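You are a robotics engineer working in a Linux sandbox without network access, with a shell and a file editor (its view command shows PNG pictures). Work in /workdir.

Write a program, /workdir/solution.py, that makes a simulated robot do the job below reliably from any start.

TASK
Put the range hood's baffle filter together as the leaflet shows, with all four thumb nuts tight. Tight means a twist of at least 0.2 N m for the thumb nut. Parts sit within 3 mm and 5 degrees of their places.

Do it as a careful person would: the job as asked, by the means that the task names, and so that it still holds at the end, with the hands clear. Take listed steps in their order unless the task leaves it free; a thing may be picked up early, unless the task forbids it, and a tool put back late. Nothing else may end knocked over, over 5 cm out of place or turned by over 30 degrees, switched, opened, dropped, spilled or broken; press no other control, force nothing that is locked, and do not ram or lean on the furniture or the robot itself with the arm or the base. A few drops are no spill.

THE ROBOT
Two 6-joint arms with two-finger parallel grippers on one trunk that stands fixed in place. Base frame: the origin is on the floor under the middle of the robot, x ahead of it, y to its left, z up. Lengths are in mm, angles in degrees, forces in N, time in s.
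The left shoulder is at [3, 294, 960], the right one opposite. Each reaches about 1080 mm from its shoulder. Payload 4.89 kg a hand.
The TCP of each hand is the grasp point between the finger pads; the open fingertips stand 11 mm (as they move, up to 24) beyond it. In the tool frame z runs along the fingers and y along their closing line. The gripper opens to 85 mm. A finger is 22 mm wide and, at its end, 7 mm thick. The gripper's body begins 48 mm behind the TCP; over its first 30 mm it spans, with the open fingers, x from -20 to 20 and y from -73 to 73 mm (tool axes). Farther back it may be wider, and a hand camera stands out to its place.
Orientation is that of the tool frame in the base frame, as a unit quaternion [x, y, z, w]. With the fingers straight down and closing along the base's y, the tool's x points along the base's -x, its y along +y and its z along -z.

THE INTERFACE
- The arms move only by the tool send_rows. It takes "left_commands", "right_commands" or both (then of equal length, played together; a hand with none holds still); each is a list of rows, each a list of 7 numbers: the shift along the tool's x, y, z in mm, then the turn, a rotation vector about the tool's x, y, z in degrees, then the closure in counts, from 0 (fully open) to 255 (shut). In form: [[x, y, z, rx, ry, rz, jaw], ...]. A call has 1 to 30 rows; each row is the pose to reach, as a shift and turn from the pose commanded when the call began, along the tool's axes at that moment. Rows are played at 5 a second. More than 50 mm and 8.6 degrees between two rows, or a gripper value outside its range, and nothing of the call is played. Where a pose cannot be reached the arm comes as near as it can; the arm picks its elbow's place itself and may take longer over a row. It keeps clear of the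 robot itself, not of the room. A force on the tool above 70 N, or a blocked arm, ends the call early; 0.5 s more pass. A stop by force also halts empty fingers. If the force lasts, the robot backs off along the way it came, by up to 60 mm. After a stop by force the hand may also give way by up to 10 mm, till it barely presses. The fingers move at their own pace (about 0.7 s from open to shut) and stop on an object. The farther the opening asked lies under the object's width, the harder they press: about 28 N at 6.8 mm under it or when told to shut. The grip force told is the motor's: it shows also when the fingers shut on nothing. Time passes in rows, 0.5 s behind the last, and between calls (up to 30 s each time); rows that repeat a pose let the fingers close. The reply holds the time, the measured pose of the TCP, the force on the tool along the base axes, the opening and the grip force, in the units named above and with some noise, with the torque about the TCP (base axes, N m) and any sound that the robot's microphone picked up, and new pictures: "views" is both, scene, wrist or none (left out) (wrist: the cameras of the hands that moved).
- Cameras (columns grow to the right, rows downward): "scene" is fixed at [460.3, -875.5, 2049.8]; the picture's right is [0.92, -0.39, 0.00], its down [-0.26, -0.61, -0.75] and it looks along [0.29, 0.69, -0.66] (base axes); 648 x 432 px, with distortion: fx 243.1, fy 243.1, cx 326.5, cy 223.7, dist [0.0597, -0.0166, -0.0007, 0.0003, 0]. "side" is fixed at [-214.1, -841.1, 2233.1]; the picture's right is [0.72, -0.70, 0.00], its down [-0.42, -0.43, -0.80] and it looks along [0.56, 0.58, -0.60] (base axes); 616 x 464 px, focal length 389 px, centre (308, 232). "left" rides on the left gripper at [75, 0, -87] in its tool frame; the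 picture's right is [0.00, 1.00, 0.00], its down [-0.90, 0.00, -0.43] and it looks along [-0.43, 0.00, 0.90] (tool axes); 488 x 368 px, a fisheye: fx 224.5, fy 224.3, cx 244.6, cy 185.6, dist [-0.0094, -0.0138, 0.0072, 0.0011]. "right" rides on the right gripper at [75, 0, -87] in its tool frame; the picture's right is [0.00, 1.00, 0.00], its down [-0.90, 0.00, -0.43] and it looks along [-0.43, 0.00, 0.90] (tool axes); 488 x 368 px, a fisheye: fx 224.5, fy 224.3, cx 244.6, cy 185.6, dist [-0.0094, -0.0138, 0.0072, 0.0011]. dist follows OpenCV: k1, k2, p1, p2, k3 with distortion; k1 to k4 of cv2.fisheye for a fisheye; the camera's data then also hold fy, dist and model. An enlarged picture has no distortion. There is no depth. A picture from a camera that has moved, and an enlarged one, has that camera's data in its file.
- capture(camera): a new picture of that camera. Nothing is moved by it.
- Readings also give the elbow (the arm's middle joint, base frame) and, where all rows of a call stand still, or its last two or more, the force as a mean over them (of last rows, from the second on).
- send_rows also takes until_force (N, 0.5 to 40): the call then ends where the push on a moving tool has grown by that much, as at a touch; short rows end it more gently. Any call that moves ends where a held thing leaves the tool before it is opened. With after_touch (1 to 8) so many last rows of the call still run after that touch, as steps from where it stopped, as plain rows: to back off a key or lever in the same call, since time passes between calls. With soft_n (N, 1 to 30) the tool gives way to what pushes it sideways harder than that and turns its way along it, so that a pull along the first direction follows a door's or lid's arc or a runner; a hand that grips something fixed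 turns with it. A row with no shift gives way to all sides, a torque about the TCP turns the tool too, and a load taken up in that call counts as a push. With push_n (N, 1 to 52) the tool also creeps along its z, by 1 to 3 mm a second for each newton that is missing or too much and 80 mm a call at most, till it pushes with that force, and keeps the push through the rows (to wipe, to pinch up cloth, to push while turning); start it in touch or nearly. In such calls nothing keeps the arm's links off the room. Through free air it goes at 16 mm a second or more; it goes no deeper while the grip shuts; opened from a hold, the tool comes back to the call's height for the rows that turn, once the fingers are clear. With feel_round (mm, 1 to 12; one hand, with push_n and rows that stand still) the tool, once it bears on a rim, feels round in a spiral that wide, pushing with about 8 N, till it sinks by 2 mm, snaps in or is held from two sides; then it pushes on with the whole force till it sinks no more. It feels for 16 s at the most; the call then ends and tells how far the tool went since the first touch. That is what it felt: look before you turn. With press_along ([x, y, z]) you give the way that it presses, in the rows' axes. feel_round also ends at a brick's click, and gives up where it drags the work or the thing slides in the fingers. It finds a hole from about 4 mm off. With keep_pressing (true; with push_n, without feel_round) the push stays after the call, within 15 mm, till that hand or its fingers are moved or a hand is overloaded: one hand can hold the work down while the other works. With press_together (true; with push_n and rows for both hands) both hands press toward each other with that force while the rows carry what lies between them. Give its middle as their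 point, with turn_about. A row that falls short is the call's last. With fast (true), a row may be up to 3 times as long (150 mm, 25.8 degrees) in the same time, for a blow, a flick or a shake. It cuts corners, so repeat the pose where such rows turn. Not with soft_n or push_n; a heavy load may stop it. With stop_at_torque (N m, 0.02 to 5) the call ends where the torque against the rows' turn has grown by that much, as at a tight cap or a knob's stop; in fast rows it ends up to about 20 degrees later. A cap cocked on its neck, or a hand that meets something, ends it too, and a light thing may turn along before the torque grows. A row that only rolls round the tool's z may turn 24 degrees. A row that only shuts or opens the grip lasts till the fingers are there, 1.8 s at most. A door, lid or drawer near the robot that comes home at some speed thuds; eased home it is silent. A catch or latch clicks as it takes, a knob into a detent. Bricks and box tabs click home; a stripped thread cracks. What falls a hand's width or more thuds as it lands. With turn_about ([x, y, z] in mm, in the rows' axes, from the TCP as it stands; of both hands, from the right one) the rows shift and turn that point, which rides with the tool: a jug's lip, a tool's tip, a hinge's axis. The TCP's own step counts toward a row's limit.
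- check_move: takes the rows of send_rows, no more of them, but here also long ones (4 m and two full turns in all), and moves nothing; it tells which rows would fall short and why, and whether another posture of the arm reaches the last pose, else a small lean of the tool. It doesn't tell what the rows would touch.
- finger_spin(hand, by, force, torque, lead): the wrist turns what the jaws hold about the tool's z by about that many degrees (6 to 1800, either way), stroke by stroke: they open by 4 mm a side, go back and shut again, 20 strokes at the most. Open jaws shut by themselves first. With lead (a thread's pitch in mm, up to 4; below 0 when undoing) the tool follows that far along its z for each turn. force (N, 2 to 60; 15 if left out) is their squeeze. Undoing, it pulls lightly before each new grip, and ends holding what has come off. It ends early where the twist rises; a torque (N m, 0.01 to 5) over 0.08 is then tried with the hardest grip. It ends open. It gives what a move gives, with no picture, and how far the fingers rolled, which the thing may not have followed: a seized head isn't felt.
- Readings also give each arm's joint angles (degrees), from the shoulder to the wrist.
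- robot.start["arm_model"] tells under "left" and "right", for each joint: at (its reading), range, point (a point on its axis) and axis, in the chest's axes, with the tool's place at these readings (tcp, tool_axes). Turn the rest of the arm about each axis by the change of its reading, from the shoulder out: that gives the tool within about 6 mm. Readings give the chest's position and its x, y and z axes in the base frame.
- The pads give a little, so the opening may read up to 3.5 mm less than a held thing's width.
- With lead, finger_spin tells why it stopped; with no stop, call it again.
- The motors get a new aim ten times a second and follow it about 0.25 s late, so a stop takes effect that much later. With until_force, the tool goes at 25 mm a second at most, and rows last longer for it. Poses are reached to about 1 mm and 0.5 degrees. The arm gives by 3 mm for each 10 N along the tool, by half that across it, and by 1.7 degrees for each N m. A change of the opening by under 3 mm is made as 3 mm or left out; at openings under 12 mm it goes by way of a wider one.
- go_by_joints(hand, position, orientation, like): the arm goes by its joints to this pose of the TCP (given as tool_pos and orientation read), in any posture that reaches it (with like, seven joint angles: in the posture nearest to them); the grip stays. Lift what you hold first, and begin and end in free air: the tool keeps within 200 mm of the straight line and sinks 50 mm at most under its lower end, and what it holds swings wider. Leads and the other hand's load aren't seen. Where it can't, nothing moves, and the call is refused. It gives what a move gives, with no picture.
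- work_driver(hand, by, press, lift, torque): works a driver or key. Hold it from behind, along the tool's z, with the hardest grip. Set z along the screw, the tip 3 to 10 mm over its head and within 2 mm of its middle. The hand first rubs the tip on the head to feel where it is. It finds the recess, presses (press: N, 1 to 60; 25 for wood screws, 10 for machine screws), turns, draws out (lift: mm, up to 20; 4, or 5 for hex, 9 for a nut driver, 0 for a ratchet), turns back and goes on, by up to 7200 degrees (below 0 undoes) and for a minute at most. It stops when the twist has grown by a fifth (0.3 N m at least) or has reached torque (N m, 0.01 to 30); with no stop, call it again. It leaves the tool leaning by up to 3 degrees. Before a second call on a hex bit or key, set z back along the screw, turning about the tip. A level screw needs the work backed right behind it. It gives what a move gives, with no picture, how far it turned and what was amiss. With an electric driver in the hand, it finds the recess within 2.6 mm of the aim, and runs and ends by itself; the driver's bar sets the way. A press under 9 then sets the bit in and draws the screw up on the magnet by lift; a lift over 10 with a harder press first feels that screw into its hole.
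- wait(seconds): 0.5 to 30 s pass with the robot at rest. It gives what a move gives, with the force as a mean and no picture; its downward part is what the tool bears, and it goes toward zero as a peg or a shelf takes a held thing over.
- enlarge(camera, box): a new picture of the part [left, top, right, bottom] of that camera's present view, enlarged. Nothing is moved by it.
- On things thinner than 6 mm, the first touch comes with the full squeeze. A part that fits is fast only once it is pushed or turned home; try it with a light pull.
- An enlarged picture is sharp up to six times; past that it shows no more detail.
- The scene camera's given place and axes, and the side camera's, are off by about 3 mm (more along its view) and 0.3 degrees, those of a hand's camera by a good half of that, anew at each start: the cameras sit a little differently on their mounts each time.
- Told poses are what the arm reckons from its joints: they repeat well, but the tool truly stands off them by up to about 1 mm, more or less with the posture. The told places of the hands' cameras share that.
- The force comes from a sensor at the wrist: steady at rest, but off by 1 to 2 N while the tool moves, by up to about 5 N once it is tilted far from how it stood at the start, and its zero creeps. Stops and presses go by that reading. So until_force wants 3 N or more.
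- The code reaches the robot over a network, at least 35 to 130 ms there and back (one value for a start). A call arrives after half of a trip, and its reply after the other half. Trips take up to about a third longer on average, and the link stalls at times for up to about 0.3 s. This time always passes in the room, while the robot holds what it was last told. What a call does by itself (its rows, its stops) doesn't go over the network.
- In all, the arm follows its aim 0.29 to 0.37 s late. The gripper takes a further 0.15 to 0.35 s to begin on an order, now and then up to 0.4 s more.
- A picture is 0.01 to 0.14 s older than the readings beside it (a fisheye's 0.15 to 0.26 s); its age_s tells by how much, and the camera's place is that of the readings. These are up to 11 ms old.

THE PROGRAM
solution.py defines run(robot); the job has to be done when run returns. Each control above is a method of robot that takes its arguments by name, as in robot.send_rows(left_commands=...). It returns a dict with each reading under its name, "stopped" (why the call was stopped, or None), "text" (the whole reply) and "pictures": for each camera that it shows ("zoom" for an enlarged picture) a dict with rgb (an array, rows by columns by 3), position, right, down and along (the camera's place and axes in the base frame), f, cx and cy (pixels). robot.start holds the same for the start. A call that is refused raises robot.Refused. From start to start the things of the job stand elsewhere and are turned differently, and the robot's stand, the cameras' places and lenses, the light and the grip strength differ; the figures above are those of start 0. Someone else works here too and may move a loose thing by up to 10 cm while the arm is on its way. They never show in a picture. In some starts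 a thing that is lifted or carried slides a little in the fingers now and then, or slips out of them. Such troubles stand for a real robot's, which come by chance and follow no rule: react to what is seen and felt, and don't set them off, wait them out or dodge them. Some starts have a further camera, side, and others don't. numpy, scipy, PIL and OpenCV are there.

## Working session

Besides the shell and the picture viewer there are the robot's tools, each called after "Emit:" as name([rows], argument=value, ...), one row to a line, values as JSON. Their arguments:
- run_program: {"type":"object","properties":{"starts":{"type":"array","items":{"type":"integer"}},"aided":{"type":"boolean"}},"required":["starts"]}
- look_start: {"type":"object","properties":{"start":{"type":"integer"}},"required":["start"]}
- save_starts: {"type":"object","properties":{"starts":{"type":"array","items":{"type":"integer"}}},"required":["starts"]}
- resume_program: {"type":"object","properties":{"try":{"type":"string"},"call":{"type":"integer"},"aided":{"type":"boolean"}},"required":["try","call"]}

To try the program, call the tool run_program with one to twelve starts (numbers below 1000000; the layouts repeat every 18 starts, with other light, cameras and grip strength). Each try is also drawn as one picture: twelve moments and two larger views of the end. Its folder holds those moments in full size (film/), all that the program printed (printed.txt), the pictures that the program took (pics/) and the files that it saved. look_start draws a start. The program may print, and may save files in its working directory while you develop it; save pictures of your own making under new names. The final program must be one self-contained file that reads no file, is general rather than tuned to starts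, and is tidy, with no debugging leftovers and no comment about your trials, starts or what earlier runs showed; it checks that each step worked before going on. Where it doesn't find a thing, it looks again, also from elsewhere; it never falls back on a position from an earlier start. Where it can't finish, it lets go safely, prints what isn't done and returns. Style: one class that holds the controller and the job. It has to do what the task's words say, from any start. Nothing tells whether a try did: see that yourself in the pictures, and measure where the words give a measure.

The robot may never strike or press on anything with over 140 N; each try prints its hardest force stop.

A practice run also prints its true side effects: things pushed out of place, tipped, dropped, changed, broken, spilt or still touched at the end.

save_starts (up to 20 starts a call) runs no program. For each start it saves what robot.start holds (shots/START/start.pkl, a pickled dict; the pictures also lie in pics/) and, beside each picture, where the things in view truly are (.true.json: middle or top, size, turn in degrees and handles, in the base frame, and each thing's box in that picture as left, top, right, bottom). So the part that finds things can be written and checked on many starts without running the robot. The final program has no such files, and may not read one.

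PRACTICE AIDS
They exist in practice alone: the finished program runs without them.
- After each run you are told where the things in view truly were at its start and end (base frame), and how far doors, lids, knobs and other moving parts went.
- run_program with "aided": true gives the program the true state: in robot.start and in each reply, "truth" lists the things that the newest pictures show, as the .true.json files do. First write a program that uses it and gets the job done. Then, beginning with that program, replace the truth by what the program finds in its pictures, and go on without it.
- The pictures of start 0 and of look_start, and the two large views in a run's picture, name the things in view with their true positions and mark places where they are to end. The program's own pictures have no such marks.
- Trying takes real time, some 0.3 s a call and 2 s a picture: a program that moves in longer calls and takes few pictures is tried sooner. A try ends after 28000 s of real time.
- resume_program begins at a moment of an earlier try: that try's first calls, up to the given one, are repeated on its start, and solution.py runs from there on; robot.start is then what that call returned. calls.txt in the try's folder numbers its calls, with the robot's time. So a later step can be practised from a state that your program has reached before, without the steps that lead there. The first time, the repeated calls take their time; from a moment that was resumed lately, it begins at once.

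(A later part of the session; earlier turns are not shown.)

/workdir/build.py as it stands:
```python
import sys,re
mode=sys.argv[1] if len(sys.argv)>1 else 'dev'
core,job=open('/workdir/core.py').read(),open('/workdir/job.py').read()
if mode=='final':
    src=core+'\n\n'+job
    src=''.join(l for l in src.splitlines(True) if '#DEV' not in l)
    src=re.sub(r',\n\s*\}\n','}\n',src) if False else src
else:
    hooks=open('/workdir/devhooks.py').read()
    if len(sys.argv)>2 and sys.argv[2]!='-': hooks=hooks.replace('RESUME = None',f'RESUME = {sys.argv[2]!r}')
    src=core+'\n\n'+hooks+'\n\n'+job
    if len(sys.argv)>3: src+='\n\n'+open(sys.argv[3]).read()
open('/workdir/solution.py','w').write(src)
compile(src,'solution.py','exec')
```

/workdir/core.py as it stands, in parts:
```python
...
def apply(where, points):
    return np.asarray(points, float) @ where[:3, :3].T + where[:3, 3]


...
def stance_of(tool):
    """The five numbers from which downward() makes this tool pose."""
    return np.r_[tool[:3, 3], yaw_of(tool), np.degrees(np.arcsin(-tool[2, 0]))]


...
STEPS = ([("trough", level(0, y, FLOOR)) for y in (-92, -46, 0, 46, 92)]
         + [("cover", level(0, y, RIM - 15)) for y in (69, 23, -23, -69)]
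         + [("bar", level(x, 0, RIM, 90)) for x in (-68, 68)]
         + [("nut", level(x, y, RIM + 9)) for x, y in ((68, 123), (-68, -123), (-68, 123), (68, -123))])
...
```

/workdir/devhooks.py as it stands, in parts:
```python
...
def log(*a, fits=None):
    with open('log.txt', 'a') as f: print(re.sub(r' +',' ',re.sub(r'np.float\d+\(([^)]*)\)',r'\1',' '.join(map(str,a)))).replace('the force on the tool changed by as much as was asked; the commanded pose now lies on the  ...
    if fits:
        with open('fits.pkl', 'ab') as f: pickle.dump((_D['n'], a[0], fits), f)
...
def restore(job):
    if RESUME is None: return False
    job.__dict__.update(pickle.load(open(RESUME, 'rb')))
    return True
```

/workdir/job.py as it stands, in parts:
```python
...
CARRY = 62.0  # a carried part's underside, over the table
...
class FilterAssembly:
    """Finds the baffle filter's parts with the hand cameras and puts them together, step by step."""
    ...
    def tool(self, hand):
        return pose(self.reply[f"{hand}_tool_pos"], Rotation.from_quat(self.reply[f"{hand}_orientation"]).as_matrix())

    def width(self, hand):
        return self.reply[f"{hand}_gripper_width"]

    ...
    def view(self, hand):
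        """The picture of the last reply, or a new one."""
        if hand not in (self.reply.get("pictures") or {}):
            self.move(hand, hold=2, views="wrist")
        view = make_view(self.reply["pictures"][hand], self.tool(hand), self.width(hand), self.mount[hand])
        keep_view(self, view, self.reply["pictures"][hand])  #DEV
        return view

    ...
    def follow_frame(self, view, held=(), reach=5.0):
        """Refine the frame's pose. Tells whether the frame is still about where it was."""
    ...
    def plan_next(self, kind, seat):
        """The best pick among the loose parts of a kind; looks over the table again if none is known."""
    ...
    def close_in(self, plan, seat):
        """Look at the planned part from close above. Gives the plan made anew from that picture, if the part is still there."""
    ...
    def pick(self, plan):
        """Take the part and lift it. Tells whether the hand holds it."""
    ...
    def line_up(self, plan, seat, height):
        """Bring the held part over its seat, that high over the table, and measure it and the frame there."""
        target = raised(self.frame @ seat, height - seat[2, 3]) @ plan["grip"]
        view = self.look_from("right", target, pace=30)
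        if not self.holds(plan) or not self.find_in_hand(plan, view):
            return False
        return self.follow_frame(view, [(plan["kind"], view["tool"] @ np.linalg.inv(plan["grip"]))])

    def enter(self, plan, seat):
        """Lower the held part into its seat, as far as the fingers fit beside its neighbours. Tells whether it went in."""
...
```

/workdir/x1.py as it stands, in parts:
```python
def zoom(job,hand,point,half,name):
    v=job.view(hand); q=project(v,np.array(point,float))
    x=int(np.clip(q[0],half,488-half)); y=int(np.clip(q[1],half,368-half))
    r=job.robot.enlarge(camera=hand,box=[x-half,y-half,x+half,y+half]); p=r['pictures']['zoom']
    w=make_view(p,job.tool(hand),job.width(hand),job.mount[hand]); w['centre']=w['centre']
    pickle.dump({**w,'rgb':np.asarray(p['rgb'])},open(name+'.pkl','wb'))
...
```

```bash
cd /workdir; for s in 0 4 11; do echo == $s; paste <(grep -E '^insert' runs/010_start$s/log.txt | cut -c1-75) <(grep -E '^ seated' runs/010_start$s/log.txt); tail -1 runs/010_start$s/calls.txt; done; grep -E 'held' runs/010_start4/log.txt | paste - - | head -30
```

```text
== 0
insert trough gap -1.5 short 0.24 [ 0.2 0.34 -0.24 0.01 -0.13 0.01]	 seated 0.58 [-1.02 0.13 0.27 -0.1 0.02 -0.09]
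insert trough gap 2.57 short 3.47 [-0.2 0.17 -3.47 0.34 0.09 0.09]	 seated 0.6 [ 1.64 0.41 0.35 -0.02 -0.02 -0.02]
insert trough gap 3.08 short 3.89 [-0.05 0.27 -3.89 0.21 -0. -0.11]	 seated 0.55 [-1. 0.29 0.65 -0.1 -0.3 0.05]
insert trough gap 2.55 short 3.34 [-0.57 -0.15 -3.34 -0.09 0.07 0.18]	 seated 0.56 [ 1.37 0.01 0.21 -0.01 0.27 -0.1 ]
insert trough gap 2.58 short 3.47 [-0.31 0.1 -3.47 0.01 -0.27 -0.26]	 seated 0.59 [ 0.93 0.3 -0.14 0.05 0.99 0.26]
insert cover gap -1.5 short 8.64 [-0.55 0.31 -8.64 0.25 -0.36 0.08]	 seated 0.63 [ 0.59 0.08 -0.9 -0.01 -0.11 -0.19]
insert cover gap -1.5 short 0.48 [ 0.31 0.13 -0.46 0.02 -0.02 0.14]	 seated 0.7 [ 0.3 0.09 -0.09 -0. 0.37 0.62]
insert cover gap 2.54 short 2.64 [-0.38 -0.08 -2.64 -0. -0.02 -0.33]	 seated 0.7 [-0.25 0.57 -0.34 0.06 0.34 -0.12]
insert cover gap 2.54 short 2.24 [ 0.15 0.4 -2.24 0.11 0.1 -0.24]	 seated 0.69 [-0.23 -0.03 -0.4 0. -0.32 0.35]
insert cover gap 3.36 short 3.91 [-0.06 -0.21 -3.91 0.12 0.19 0.03]	 seated 0.55 [-0.29 -0.51 6.56 0. 2.8 0.02]
insert bar gap -1.5 short -0.06 [ 0.14 -0.37 0.06 0.09 -0.08 0.17]	 seated 0.51 [ 0.08 -0.93 0.93 0.01 -0.05 0.02]
insert bar gap -1.5 short -0.17 [ 0.03 -0.52 0.17 0.09 -0.25 -0.24]	
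178 454.3 s send_rows
== 4
insert trough gap -1.5 short 0.34 [ 0.34 -0.37 -0.34 0.01 0.08 -0.06]	 seated 0.64 [-1.22 -0.22 0.67 -0.06 -0.41 0.08]
insert trough gap 2.52 short 3.42 [ 0.08 -0.25 -3.42 0.24 -0.03 0.16]	 seated 0.54 [-1.51 0.04 0.81 -0.16 -0.09 0.2 ]
insert trough gap 2.51 short 3.51 [ 0.17 -0.06 -3.51 -0.11 -0.12 -0.09]	 seated 0.49 [ 2.28 0.01 0.58 -0.05 -1.27 0.1 ]
insert trough gap 2.52 short 3.62 [ 0. -0.07 -3.62 -0.12 -0.38 0.1 ]	 seated 0.57 [ 0.89 0.16 0.07 0.14 0.57 -0.2 ]
insert trough gap 3.57 short 4.55 [ 0.38 -0.01 -4.55 -0.11 0.08 0.26]	 seated 0.6 [-1.23 0.05 0.42 -0.08 -0.41 0.07]
insert cover gap -1.5 short -0.33 [-0.51 0.12 0.33 0.1 -0.13 -0.09]	 seated 0.66 [ 0.93 -0.16 -1.45 -0.03 -0.69 0.03]
insert cover gap 2.85 short 3.03 [ 0.31 0.18 -3.03 0.12 0.16 0.25]	 seated 0.67 [-0.43 -0.19 -0.81 0.05 0.39 -0.06]
insert cover gap 3.84 short 4.18 [-0.37 0.07 -4.19 -0.12 0.01 -0.14]	 seated 0.69 [ 0.65 0.07 -0.51 -0. -0.43 0.36]
insert cover gap 2.63 short 13.4 [ 0.01 -0.15 -13.4 0.22 0.3 0.09]	 seated 0.67 [ 0.71 0.39 -0.34 -0.01 0.1 0.08]
insert cover gap 3.04 short 2.88 [-0.02 0.58 -2.88 -0.24 -0.24 0. ]	 seated 0.58 [-0.59 0.43 2.8 -0.01 0.97 0.26]
insert bar gap -1.5 short 0.05 [ 0.53 0.33 -0.05 0.16 0. -0.06]	 seated 0.5 [-0.62 -0.07 0.8 0.01 0.11 -0.02]
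insert bar gap -1.5 short -0.16 [ 0.94 0.04 0.17 -0.08 0.08 0.15]	
190 463.8 s send_rows
== 11
insert trough gap -1.5 short 15.45 [ -0.32 0.35 -15.45 -0. -0.04 -0.02]	 seated 0.47 [-0.57 -0.09 2.85 -0.19 2.37 -0.45]
insert trough gap -1.5 short 11.69 [ 0.97 -0.55 -11.65 0.05 0.35 -0.07]	 seated 0.46 [ 1.35 0.11 1.34 -0.01 -0.52 -0.12]
insert trough gap -1.5 short 0.28 [-0.26 -0.02 -0.27 0.06 -0.42 -0.04]	 seated 0.43 [ 0.77 0.2 1.93 -0.15 2.5 -0.26]
insert trough gap 2.99 short 3.86 [ 0.16 0.1 -3.86 0. -0.24 -0.05]	 seated 0.44 [ 1.29 0.26 1.83 -0.01 -0.27 -0.19]
insert trough gap 2.55 short 3.44 [ 0.03 0.27 -3.44 -0.1 -0.12 -0.08]	 seated 0.42 [-2.84 0.2 2.38 -0.15 -1.43 0.02]
insert trough gap 3.58 short 4.46 [-0.23 0.38 -4.46 -0.06 -0.23 0.03]	 seated 0.61 [-0.72 0.25 -0.51 -0.04 -0.15 0.28]
insert trough gap 3.44 short 4.39 [-0.25 0.08 -4.39 0.12 -0.11 0.02]	 seated 0.67 [ 0.67 -0.37 -0.28 0.02 0.05 -0.04]
insert cover gap -1.5 short 11.33 [ -0.71 0.03 -11.31 -0.15 0.08 -0.17]	 seated 0.64 [ 0.62 -0.06 -0.44 -0.02 -0.23 0.11]
insert cover gap -1.5 short 0.29 [ 0.34 0.45 -0.32 0.05 0.13 0.21]	 seated 0.59 [ 2.93 0.06 0.64 0.05 -1.62 -0.15]
insert cover gap 2.67 short 2.65 [-0.01 -0.37 -2.65 -0.14 0.18 0.09]	 seated 0.6 [ 0.28 -0.2 3.57 0. 0.47 0. ]
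insert cover gap 2.55 short 2.94 [ 0.32 -0.03 -2.94 0.24 -0.34 0.24]	 seated 0.44 [ 0.51 -0.12 -0.2 0.01 -0.15 0.03]
insert cover gap 2.6 short 10.32 [ -0.32 -0.38 -10.31 -0.01 0.54 0.19]	
insert cover gap 3.39 short 3.44 [-0.15 0.28 -3.44 -0.05 -0.33 -0.29]	
insert bar gap -1.5 short -0.56 [-0.14 -0.22 0.56 0.16 0. 0.12]	
insert bar gap -1.5 short -0.92 [ 0.05 -0.2 0.92 0.14 -0.32 -0.16]	
190 464.3 s send_rows
 held free 0.62 [ 0.35 -0.14 -0.13 -0.08 -0.29 0.14]	 held 0.62 0.62 [ 0.36 -0.12 0.01 -0.01 -0.01 0.14]
 held free 0.68 [ 0.02 -0.14 0.04 0.01 -0.27 0. ]	 held 0.67 0.67 [ 0.05 -0.14 0.04 -0. -0.02 0. ]
 held free 0.6 [ 0.08 0. -0.63 -0.03 -0.09 -0.12]	 held 0.58 0.58 [-1.3 -0.01 0.01 -0.01 -0.02 -0.1 ]
 held free 0.68 [ 1.32 -0.26 -0.15 0.01 -0.26 -0.09]	 held 0.67 0.67 [ 1.34 -0.27 0.01 0. -0.01 -0.08]
 held free 0.61 [ 1.99 0.01 0.04 -0.03 -0.08 -0.06]	 held 0.62 0.62 [ 0.75 0.01 0. -0. -0. -0.06]
 held free 0.69 [ 0.16 -0.2 0.23 -0. -0.13 0.01]	 held 0.69 0.69 [ 0.15 -0.21 0.01 0. -0. 0.02]
 held free 0.58 [-0.16 0.1 -0.31 0.17 -0.38 0.22]	 held 0.57 0.57 [-0.15 0.06 -0. 0.01 -0.01 0.22]
 held free 0.69 [-0.21 0.04 -0.31 -0.08 -0.46 -0. ]	 held 0.68 0.68 [-0.16 0.06 0.02 -0. -0.02 -0.02]
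 held free 0.62 [ 0.12 0.05 1.02 -0.12 -0.13 -0.19]	 held 0.62 0.54 [ 0.12 0.05 1.02 -0.12 -0.13 -0.19]
 held free 0.7 [ 0.01 -0.07 0.12 0.02 -0.1 0.02]	 held 0.7 0.7 [ 0.05 -0.07 0.03 0. -0.01 0.02]
 held free 0.59 [ 0.02 0.13 0.36 0.01 -0.47 -0.19]	 held 0.59 0.52 [ 0.02 0.13 0.36 0.01 -0.47 -0.19]
 held free 0.61 [-0.05 -0.12 0.44 0.02 -0.58 0.16]	 held 0.59 0.59 [-0.18 -0.16 0.01 0. -0. 0.14]
 held free 0.61 [-0.09 0.36 0.21 -0.01 -0.99 0.12]	 held 0.61 0.54 [-0.09 0.36 0.21 -0.01 -0.99 0.12]
 held free 0.69 [ 0.28 -0.4 0.3 0.06 0.11 0.05]	 held 0.69 0.69 [ 0.33 -0.4 0.01 0.01 -0. 0.04]
 held free 0.61 [-0.6 0.18 1.28 0.01 -0.44 -0.2 ]	 held 0.61 0.5 [-0.6 0.18 1.28 0.01 -0.44 -0.2 ]
 held free 0.69 [ 0.42 -0.08 -0.14 0.01 -0.27 0.19]	 held 0.69 0.69 [ 0.34 -0.09 -0. 0. -0. 0.2 ]
 held free 0.59 [-0.07 0.35 1.66 -0.02 0.46 -0.33]	 held 0.59 0.5 [-0.07 0.35 1.66 -0.02 0.46 -0.33]
 held free 0.48 [ 6.68 -0.21 -1.54 0.02 -0.16 0.34]	 held 0.48 0.64 [ 6.68 -0.21 -1.54 0.02 -0.16 0.34]
 held free 0.69 [-6.21 0.07 0.27 0.01 1.06 0.08]	 held 0.69 0.48 [-6.21 0.07 0.27 0.01 1.06 0.08]
 held free 0.71 [-0.69 0.11 -1.72 -0.01 0.89 -0.03]	 held 0.7 0.7 [-0.57 0.07 -0. -0. 0. -0.05]
 held free 0.73 [ 0.18 0.25 -1.28 -0.01 0.93 0.11]	 held 0.73 0.73 [ 0.25 0.22 -0. -0. 0. 0.1 ]
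 held free 0.7 [-0.51 0.06 -2.77 -0. 0.71 -0.05]	 held 0.66 0.66 [-0.31 0.09 -0.01 -0. -0. -0.04]
 held free 0.71 [-0.1 0.11 -1.98 -0. 0.75 -0.02]	 held 0.71 0.71 [-0.01 0.11 -0.01 -0. -0. -0.02]
```

```bash
cd /workdir && cat > x2.py <<'EOF'
exec(open('/workdir/x1.py').read().split('def run')[0])
def brief(r):
    return [l for l in r['text'].split('\n') if not re.match('left|chest|right_elbow|right_ori',l)]
def run(robot):
    job=FilterAssembly(robot); restore(job)
    kind,seat=STEPS[12]
    plan=job.close_in(job.plan_next(kind,seat),seat); job.pick(plan)
    job.line_up(plan,seat,CARRY); zoom(job,'right',apply(job.tool('right'),(0,0,28)),45,'n0')
    job.enter(plan,seat); zoom(job,'right',apply(job.tool('right'),(0,0,28)),45,'n1')
    for i,kw in enumerate([dict(by=90,lead=1.0),dict(by=360,lead=1.0),dict(by=720,lead=1.0,torque=0.3),dict(by=1800,lead=1.0,torque=0.3),dict(by=1800,lead=1.0,torque=0.3)]):
        job.reply=robot.finger_spin(hand='right',**kw); job.aim['right']=job.tool('right'); job.opening['right']=job.width('right')
        log('SPIN',kw,brief(job.reply),stance_of(job.aim['right']).round(1))
        v=job.view('right'); job.follow_frame(v); zoom(job,'right',apply(job.tool('right'),(0,0,28)),45,f'n{i+2}')
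EOF
python3 build.py dev /workdir/runs/010_start11/state11.pkl x2.py
```

```text
(no output)
```

Emit:
resume_program(try="010_start11", call=190, aided=true)

```text
start 11: the program ran to its end; ended at 513 s after 28 calls; force stops 0; side effects: none; picture: runs/011_start11/film.png
truly, at the start (base frame, mm): filter frame middle [804.0, -193.0, 763.0], turned -85.0 degrees; grease trough middle [696.0, -4.0, 747.0], turned -88.0 degrees; grease trough middle [740.0, 89.0, 747.0], turned -96.0 degrees; grease trough middle [742.0, 182.0, 747.0], turned -104.0 degrees; grease trough middle [893.0, -7.0, 747.0], turned -93.0 degrees; grease trough middle [979.0, 127.0, 747.0], turned 106.0 degrees; baffle cover middle [710.0, -375.0, 747.0], turned -91.0 degrees; baffle cover middle [758.0, -487.0, 747.0], turned -84.0 degrees; baffle cover middle [898.0, -382.0, 747.0], turned -97.0 degrees; baffle cover middle [950.0, -507.0, 747.0], turned 85.0 degrees; clamp bar middle [654.0, -194.0, 744.0], turned -92.0 degrees; clamp bar middle [601.0, -232.0, 744.0], turned -93.0 degrees; thumb nut middle [634.0, -435.0, 748.0], turned -112.0 degrees; thumb nut middle [852.0, -587.0, 748.0], turned -25.0 degrees; thumb nut middle [729.0, -564.0, 748.0], turned 75.0 degrees; thumb nut middle [1069.0, -565.0, 748.0], turned 76.0 degrees
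truly, at the end (base frame, mm): filter frame middle [804.0, -193.0, 763.0], turned -85.0 degrees; grease trough middle [812.0, -285.0, 752.0], turned -85.0 degrees; grease trough middle [809.0, -239.0, 752.0], turned -85.0 degrees; grease trough middle [801.0, -147.0, 752.0], turned -85.0 degrees; grease trough middle [804.0, -194.0, 752.0], turned -85.0 degrees; grease trough middle [796.0, -101.0, 752.0], turned 95.0 degrees; baffle cover middle [797.0, -124.0, 759.0], turned -85.0 degrees; baffle cover middle [806.0, -215.0, 760.0], turned -85.0 degrees; baffle cover middle [802.0, -169.0, 760.0], turned -85.0 degrees; baffle cover middle [810.0, -262.0, 759.0], turned 95.0 degrees; clamp bar middle [736.0, -199.0, 771.0], turned -85.0 degrees; clamp bar middle [871.0, -186.0, 771.0], turned -85.0 degrees; thumb nut middle [767.0, -441.0, 754.0], turned -68.0 degrees; thumb nut middle [852.0, -587.0, 748.0], turned -25.0 degrees; thumb nut middle [729.0, -564.0, 748.0], turned 75.0 degrees; thumb nut middle [1069.0, -565.0, 748.0], turned 76.0 degrees
```

```bash
cd /workdir && ls && cat runs/011_start11/log.txt | cut -c1-400 && cat x2.py
```

```text
ba.py
ba2.py
build.py
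core.py
dev.py
devhooks.py
explib.py
geo1.py
h1.py
job.py
mont.py
old
pics
runs
shots
solution.py
start0
sv.py
t1.py
t2.py
t3.py
t4.py
tr.py
v
vis.py
x1.py
x2.py
 move right [ 632.8 -435.6 864.4 -30. 0. ] miss [ 0.91 0.96 -0.3 0.3 -0.2 -0.04] F [-0.2, 0.4, 0.1] T [-0.06, -0.01, 0.0] w 85.3 0.1 None 470.1 
 view 1
 seen nut 0.99 0.53 [ 634.38 -435.88 735.76 -0. -0.01 0.13]
 seen nut 0.91 0.45 [ 727.49 -565.29 739.19 -0.01 -0. 0.01]
pick right nut (0, 0, 0, 0) True 0.0 [ 634.38 -435.88 739.4 0. 0. 0.13]
 move right [ 634.4 -435.9 821.5 0.1 0. ] miss [ 0.18 0.58 -0.06 -0.11 -0.23 0.25] F [-0.1, 0.3, 0.1] T [-0.04, -0.02, 0.02] w 34.8 0.0 None 473.8 
 move right [ 634.4 -435.9 788.5 0.1 0. ] miss [ 0.58 0.88 -0.06 -0.11 -0.11 0.25] F [-0.2, 0.3, -0.2] T [-0.04, -0.02, 0.01] w 34.8 0.1 None 475.1 
 move right [ 634.4 -435.9 766.5 0.1 0. ] miss [-0.02 0.48 0.24 -0.11 -0.23 0.25] F [-0.3, 0.3, 0.0] T [-0.04, -0.04, 0.02] w 34.8 0.1 None 476.8 
 move right [ 634.4 -435.8 766.5 0.1 0. ] miss [-0.02 0.48 0.29 0.34 0.16 -0.26] F [-0.2, 0.1, 0.0] T [-0.02, -0.03, 0.02] w 26.8 23.1 None 478.7 
 move right [ 634.4 -435.7 828.5 0.1 0. ] miss [ 0.39 0.29 0.34 0.34 0.13 -0.21] F [-0.1, -0.1, -0.5] T [0.01, -0.02, 0.0] w 26.8 22.6 None 480.4 
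 move right [ 746.7 -321.5 828.5 5. 0. ] miss [-0.11 0. 0.14 -0.34 -0.02 -0.02] F [-0.2, -0.2, -0.2] T [0.02, -0.03, 0.01] w 26.8 23.2 None 483.1 
 view 2
 held free 0.52 [ 3.5 -0.13 -3.96 -0.04 -6.83 -0. ]
 held 0.52 0.42 [ 3.5 -0.13 -3.96 -0.04 -6.83 -0. ]
 frame free 0.42 [-1.4 -0.2 0.22 0.06 0.02 0.04]
 frame 0.43 [-1.41 -0.2 0.27 0.01 0. 0. ]
 view 3
 move right [ 745.5 -321.7 822.7 5. -6.8] miss [ 0.03 -0.39 -0.61 0.05 -0.17 -0.02] F [0.5, -0.1, -0.3] T [0.02, 0.07, 0.01] w 26.8 22.6 None 484.7 
 view 4
 held free 0.52 [-0.11 0.07 -1.19 -0.01 5.2 0. ]
 held 0.52 0.47 [-0.11 0.07 -1.19 -0.01 5.2 0. ]
 frame free 0.43 [ 0.33 0.28 0.4 0.04 -0.04 0.2 ]
 frame 0.41 [ 0.43 0.29 0.47 0. -0. 0. ]
 move right [ 743.1 -321.7 823.8 5. -1.6] miss [-0.57 -0.24 -0.14 0.04 0.09 0.1 ] F [0.1, -0.1, -0.3] T [0.0, 0.01, 0.01] w 26.8 22.8 None 486.0 
 move right [ 743.1 -321.7 806.3 5. -1.6] miss [-0.12 0.09 -6.13 0.04 0.09 0.1 ] F [-0.1, 0.0, 0.5] T [0.01, -0.05, 0.02] w 26.8 23.1 stopped in row 12 (right hand): TOUCH 488.9 
insert nut gap -1.5 short 4.62 [-0.17 0.09 -4.63 0.08 0.09 0.1 ]
 move right [ 743.4 -321.6 812.4 4.9 -1.7] miss [-0. 0. 0. 0.04 0. 0. ] F [-0.3, 0.0, 0.1] T [-0.01, -0.03, 0.01] w 26.8 22.8 None 490.1 
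 view 5
SPIN {'by': 90, 'lead': 1.0} ['clock: 497.9', 'right_tool_pos: [743.0, -322.3, 811.2]', 'right_contact_force: [-0.1, 0.4, -0.1]', 'right_mean force: [-0.11, 0.34, 0.31]', 'right_torque: [-0.06, 0.0, 0.01]', 'right_gripper_width: 40.8', 'right_gripper_force: 0.1', 'right_joint angles: [-3.0, 39.2, 0.0, 87.3, 124.9, 90.1, 81.7]', 'fingers rolled: 90.0', 'strokes: 2'] [ 743. -322.3 811.2 -84.8 -0.2]
 move right [ 743. -322.3 811.2 -84.8 -0.2] miss [ 0.17 0.32 -0.4 0.15 0.1 0. ] F [-0.3, 0.2, -0.1] T [-0.02, -0.04, 0.02] w 40.8 0.1 None 498.9 
 view 6
 frame 0.62 [ 1.5 0.18 -0.29 0.04 0.01 -0.07]
 view 7
SPIN {'by': 360, 'lead': 1.0} ['clock: 501.9', 'right_tool_pos: [743.4, -322.0, 811.6]', 'right_contact_force: [-0.3, 0.4, 0.0]', 'right_mean force: [-0.32, 0.18, -0.08]', 'right_torque: [-0.06, -0.03, 0.02]', 'right_gripper_width: 0.0', 'right_gripper_force: 19.6', 'right_joint angles: [-3.1, 38.8, 0.0, 88.5, 127.1, 89.8, 81.7]', 'fingers rolled: 0.0', 'strokes: 0', 'stopped: the jaws are shut, a
 move right [ 743.4 -322. 811.6 -84.8 -0.3] miss [ 0. -0. 0. 0.15 0. 0. ] F [-0.3, 0.1, 0.0] T [-0.01, -0.03, 0.01] w 0.0 19.3 None 502.9 
 view 8
 frame 0.63 [-0.7 0.01 -0.02 -0.02 0.01 0.24]
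 view 9
SPIN {'by': 720, 'lead': 1.0, 'torque': 0.3} ['clock: 505.2', 'right_tool_pos: [743.4, -322.0, 811.6]', 'right_contact_force: [-0.6, 0.1, -0.1]', 'right_mean force: [-0.35, 0.25, -0.08]', 'right_torque: [-0.02, -0.07, 0.03]', 'right_gripper_width: 0.0', 'right_gripper_force: 19.1', 'right_joint angles: [-3.1, 38.8, 0.0, 88.5, 127.1, 89.8, 81.7]', 'fingers rolled: 0.0', 'strokes: 0', 'stopped: the 
 move right [ 743.4 -322. 811.6 -84.8 -0.3] miss [ 0.11 -0.09 0. -0.24 -0.42 -0. ] F [-0.7, 0.1, -0.1] T [-0.02, -0.1, 0.01] w 0.0 19.6 None 506.3 
 view 10
 frame 0.61 [ 0.05 -0.34 -0.02 -0.02 -0.01 -0.04]
 view 11
SPIN {'by': 1800, 'lead': 1.0, 'torque': 0.3} ['clock: 508.6', 'right_tool_pos: [743.3, -321.9, 811.6]', 'right_contact_force: [-0.5, 0.3, -0.2]', 'right_mean force: [-0.55, 0.2, -0.09]', 'right_torque: [-0.05, -0.07, 0.01]', 'right_gripper_width: 0.0', 'right_gripper_force: 19.1', 'right_joint angles: [-3.0, 38.6, 0.0, 88.9, 127.7, 90.0, 81.8]', 'fingers rolled: 0.0', 'strokes: 0', 'stopped: the 
 move right [ 743.3 -321.9 811.6 -84.8 0.1] miss [-0. 0. -0. -0.24 -0. 0. ] F [-0.6, 0.3, 0.0] T [-0.04, -0.09, 0.02] w 0.0 19.5 None 509.7 
 view 12
 frame 0.6 [-0.21 -0. -0.02 -0.02 -0.02 0.05]
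 view 13
SPIN {'by': 1800, 'lead': 1.0, 'torque': 0.3} ['clock: 512.0', 'right_tool_pos: [743.3, -321.9, 811.6]', 'right_contact_force: [-0.6, 0.2, 0.1]', 'right_mean force: [-0.58, 0.19, -0.11]', 'right_torque: [-0.03, -0.08, 0.01]', 'right_gripper_width: 0.0', 'right_gripper_force: 19.5', 'right_joint angles: [-3.0, 38.6, 0.0, 88.9, 127.7, 90.0, 81.8]', 'fingers rolled: 0.0', 'strokes: 0', 'stopped: the 
 move right [ 743.3 -321.9 811.6 -84.8 0.1] miss [-0.11 0.09 -0.1 0.07 0.34 0. ] F [-0.5, 0.4, 0.0] T [-0.06, -0.06, 0.01] w 0.0 19.4 None 513.1 
 view 14
 frame 0.62 [-0.26 0.23 -0.1 -0.01 0.02 0.05]
 view 15
exec(open('/workdir/x1.py').read().split('def run')[0])
def brief(r):
    return [l for l in r['text'].split('\n') if not re.match('left|chest|right_elbow|right_ori',l)]
def run(robot):
    job=FilterAssembly(robot); restore(job)
    kind,seat=STEPS[12]
    plan=job.close_in(job.plan_next(kind,seat),seat); job.pick(plan)
    job.line_up(plan,seat,CARRY); zoom(job,'right',apply(job.tool('right'),(0,0,28)),45,'n0')
    job.enter(plan,seat); zoom(job,'right',apply(job.tool('right'),(0,0,28)),45,'n1')
    for i,kw in enumerate([dict(by=90,lead=1.0),dict(by=360,lead=1.0),dict(by=720,lead=1.0,torque=0.3),dict(by=1800,lead=1.0,torque=0.3),dict(by=1800,lead=1.0,torque=0.3)]):
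        job.reply=robot.finger_spin(hand='right',**kw); job.aim['right']=job.tool('right'); job.opening['right']=job.width('right')
        log('SPIN',kw,brief(job.reply),stance_of(job.aim['right']).round(1))
        v=job.view('right'); job.follow_frame(v); zoom(job,'right',apply(job.tool('right'),(0,0,28)),45,f'n{i+2}')
```

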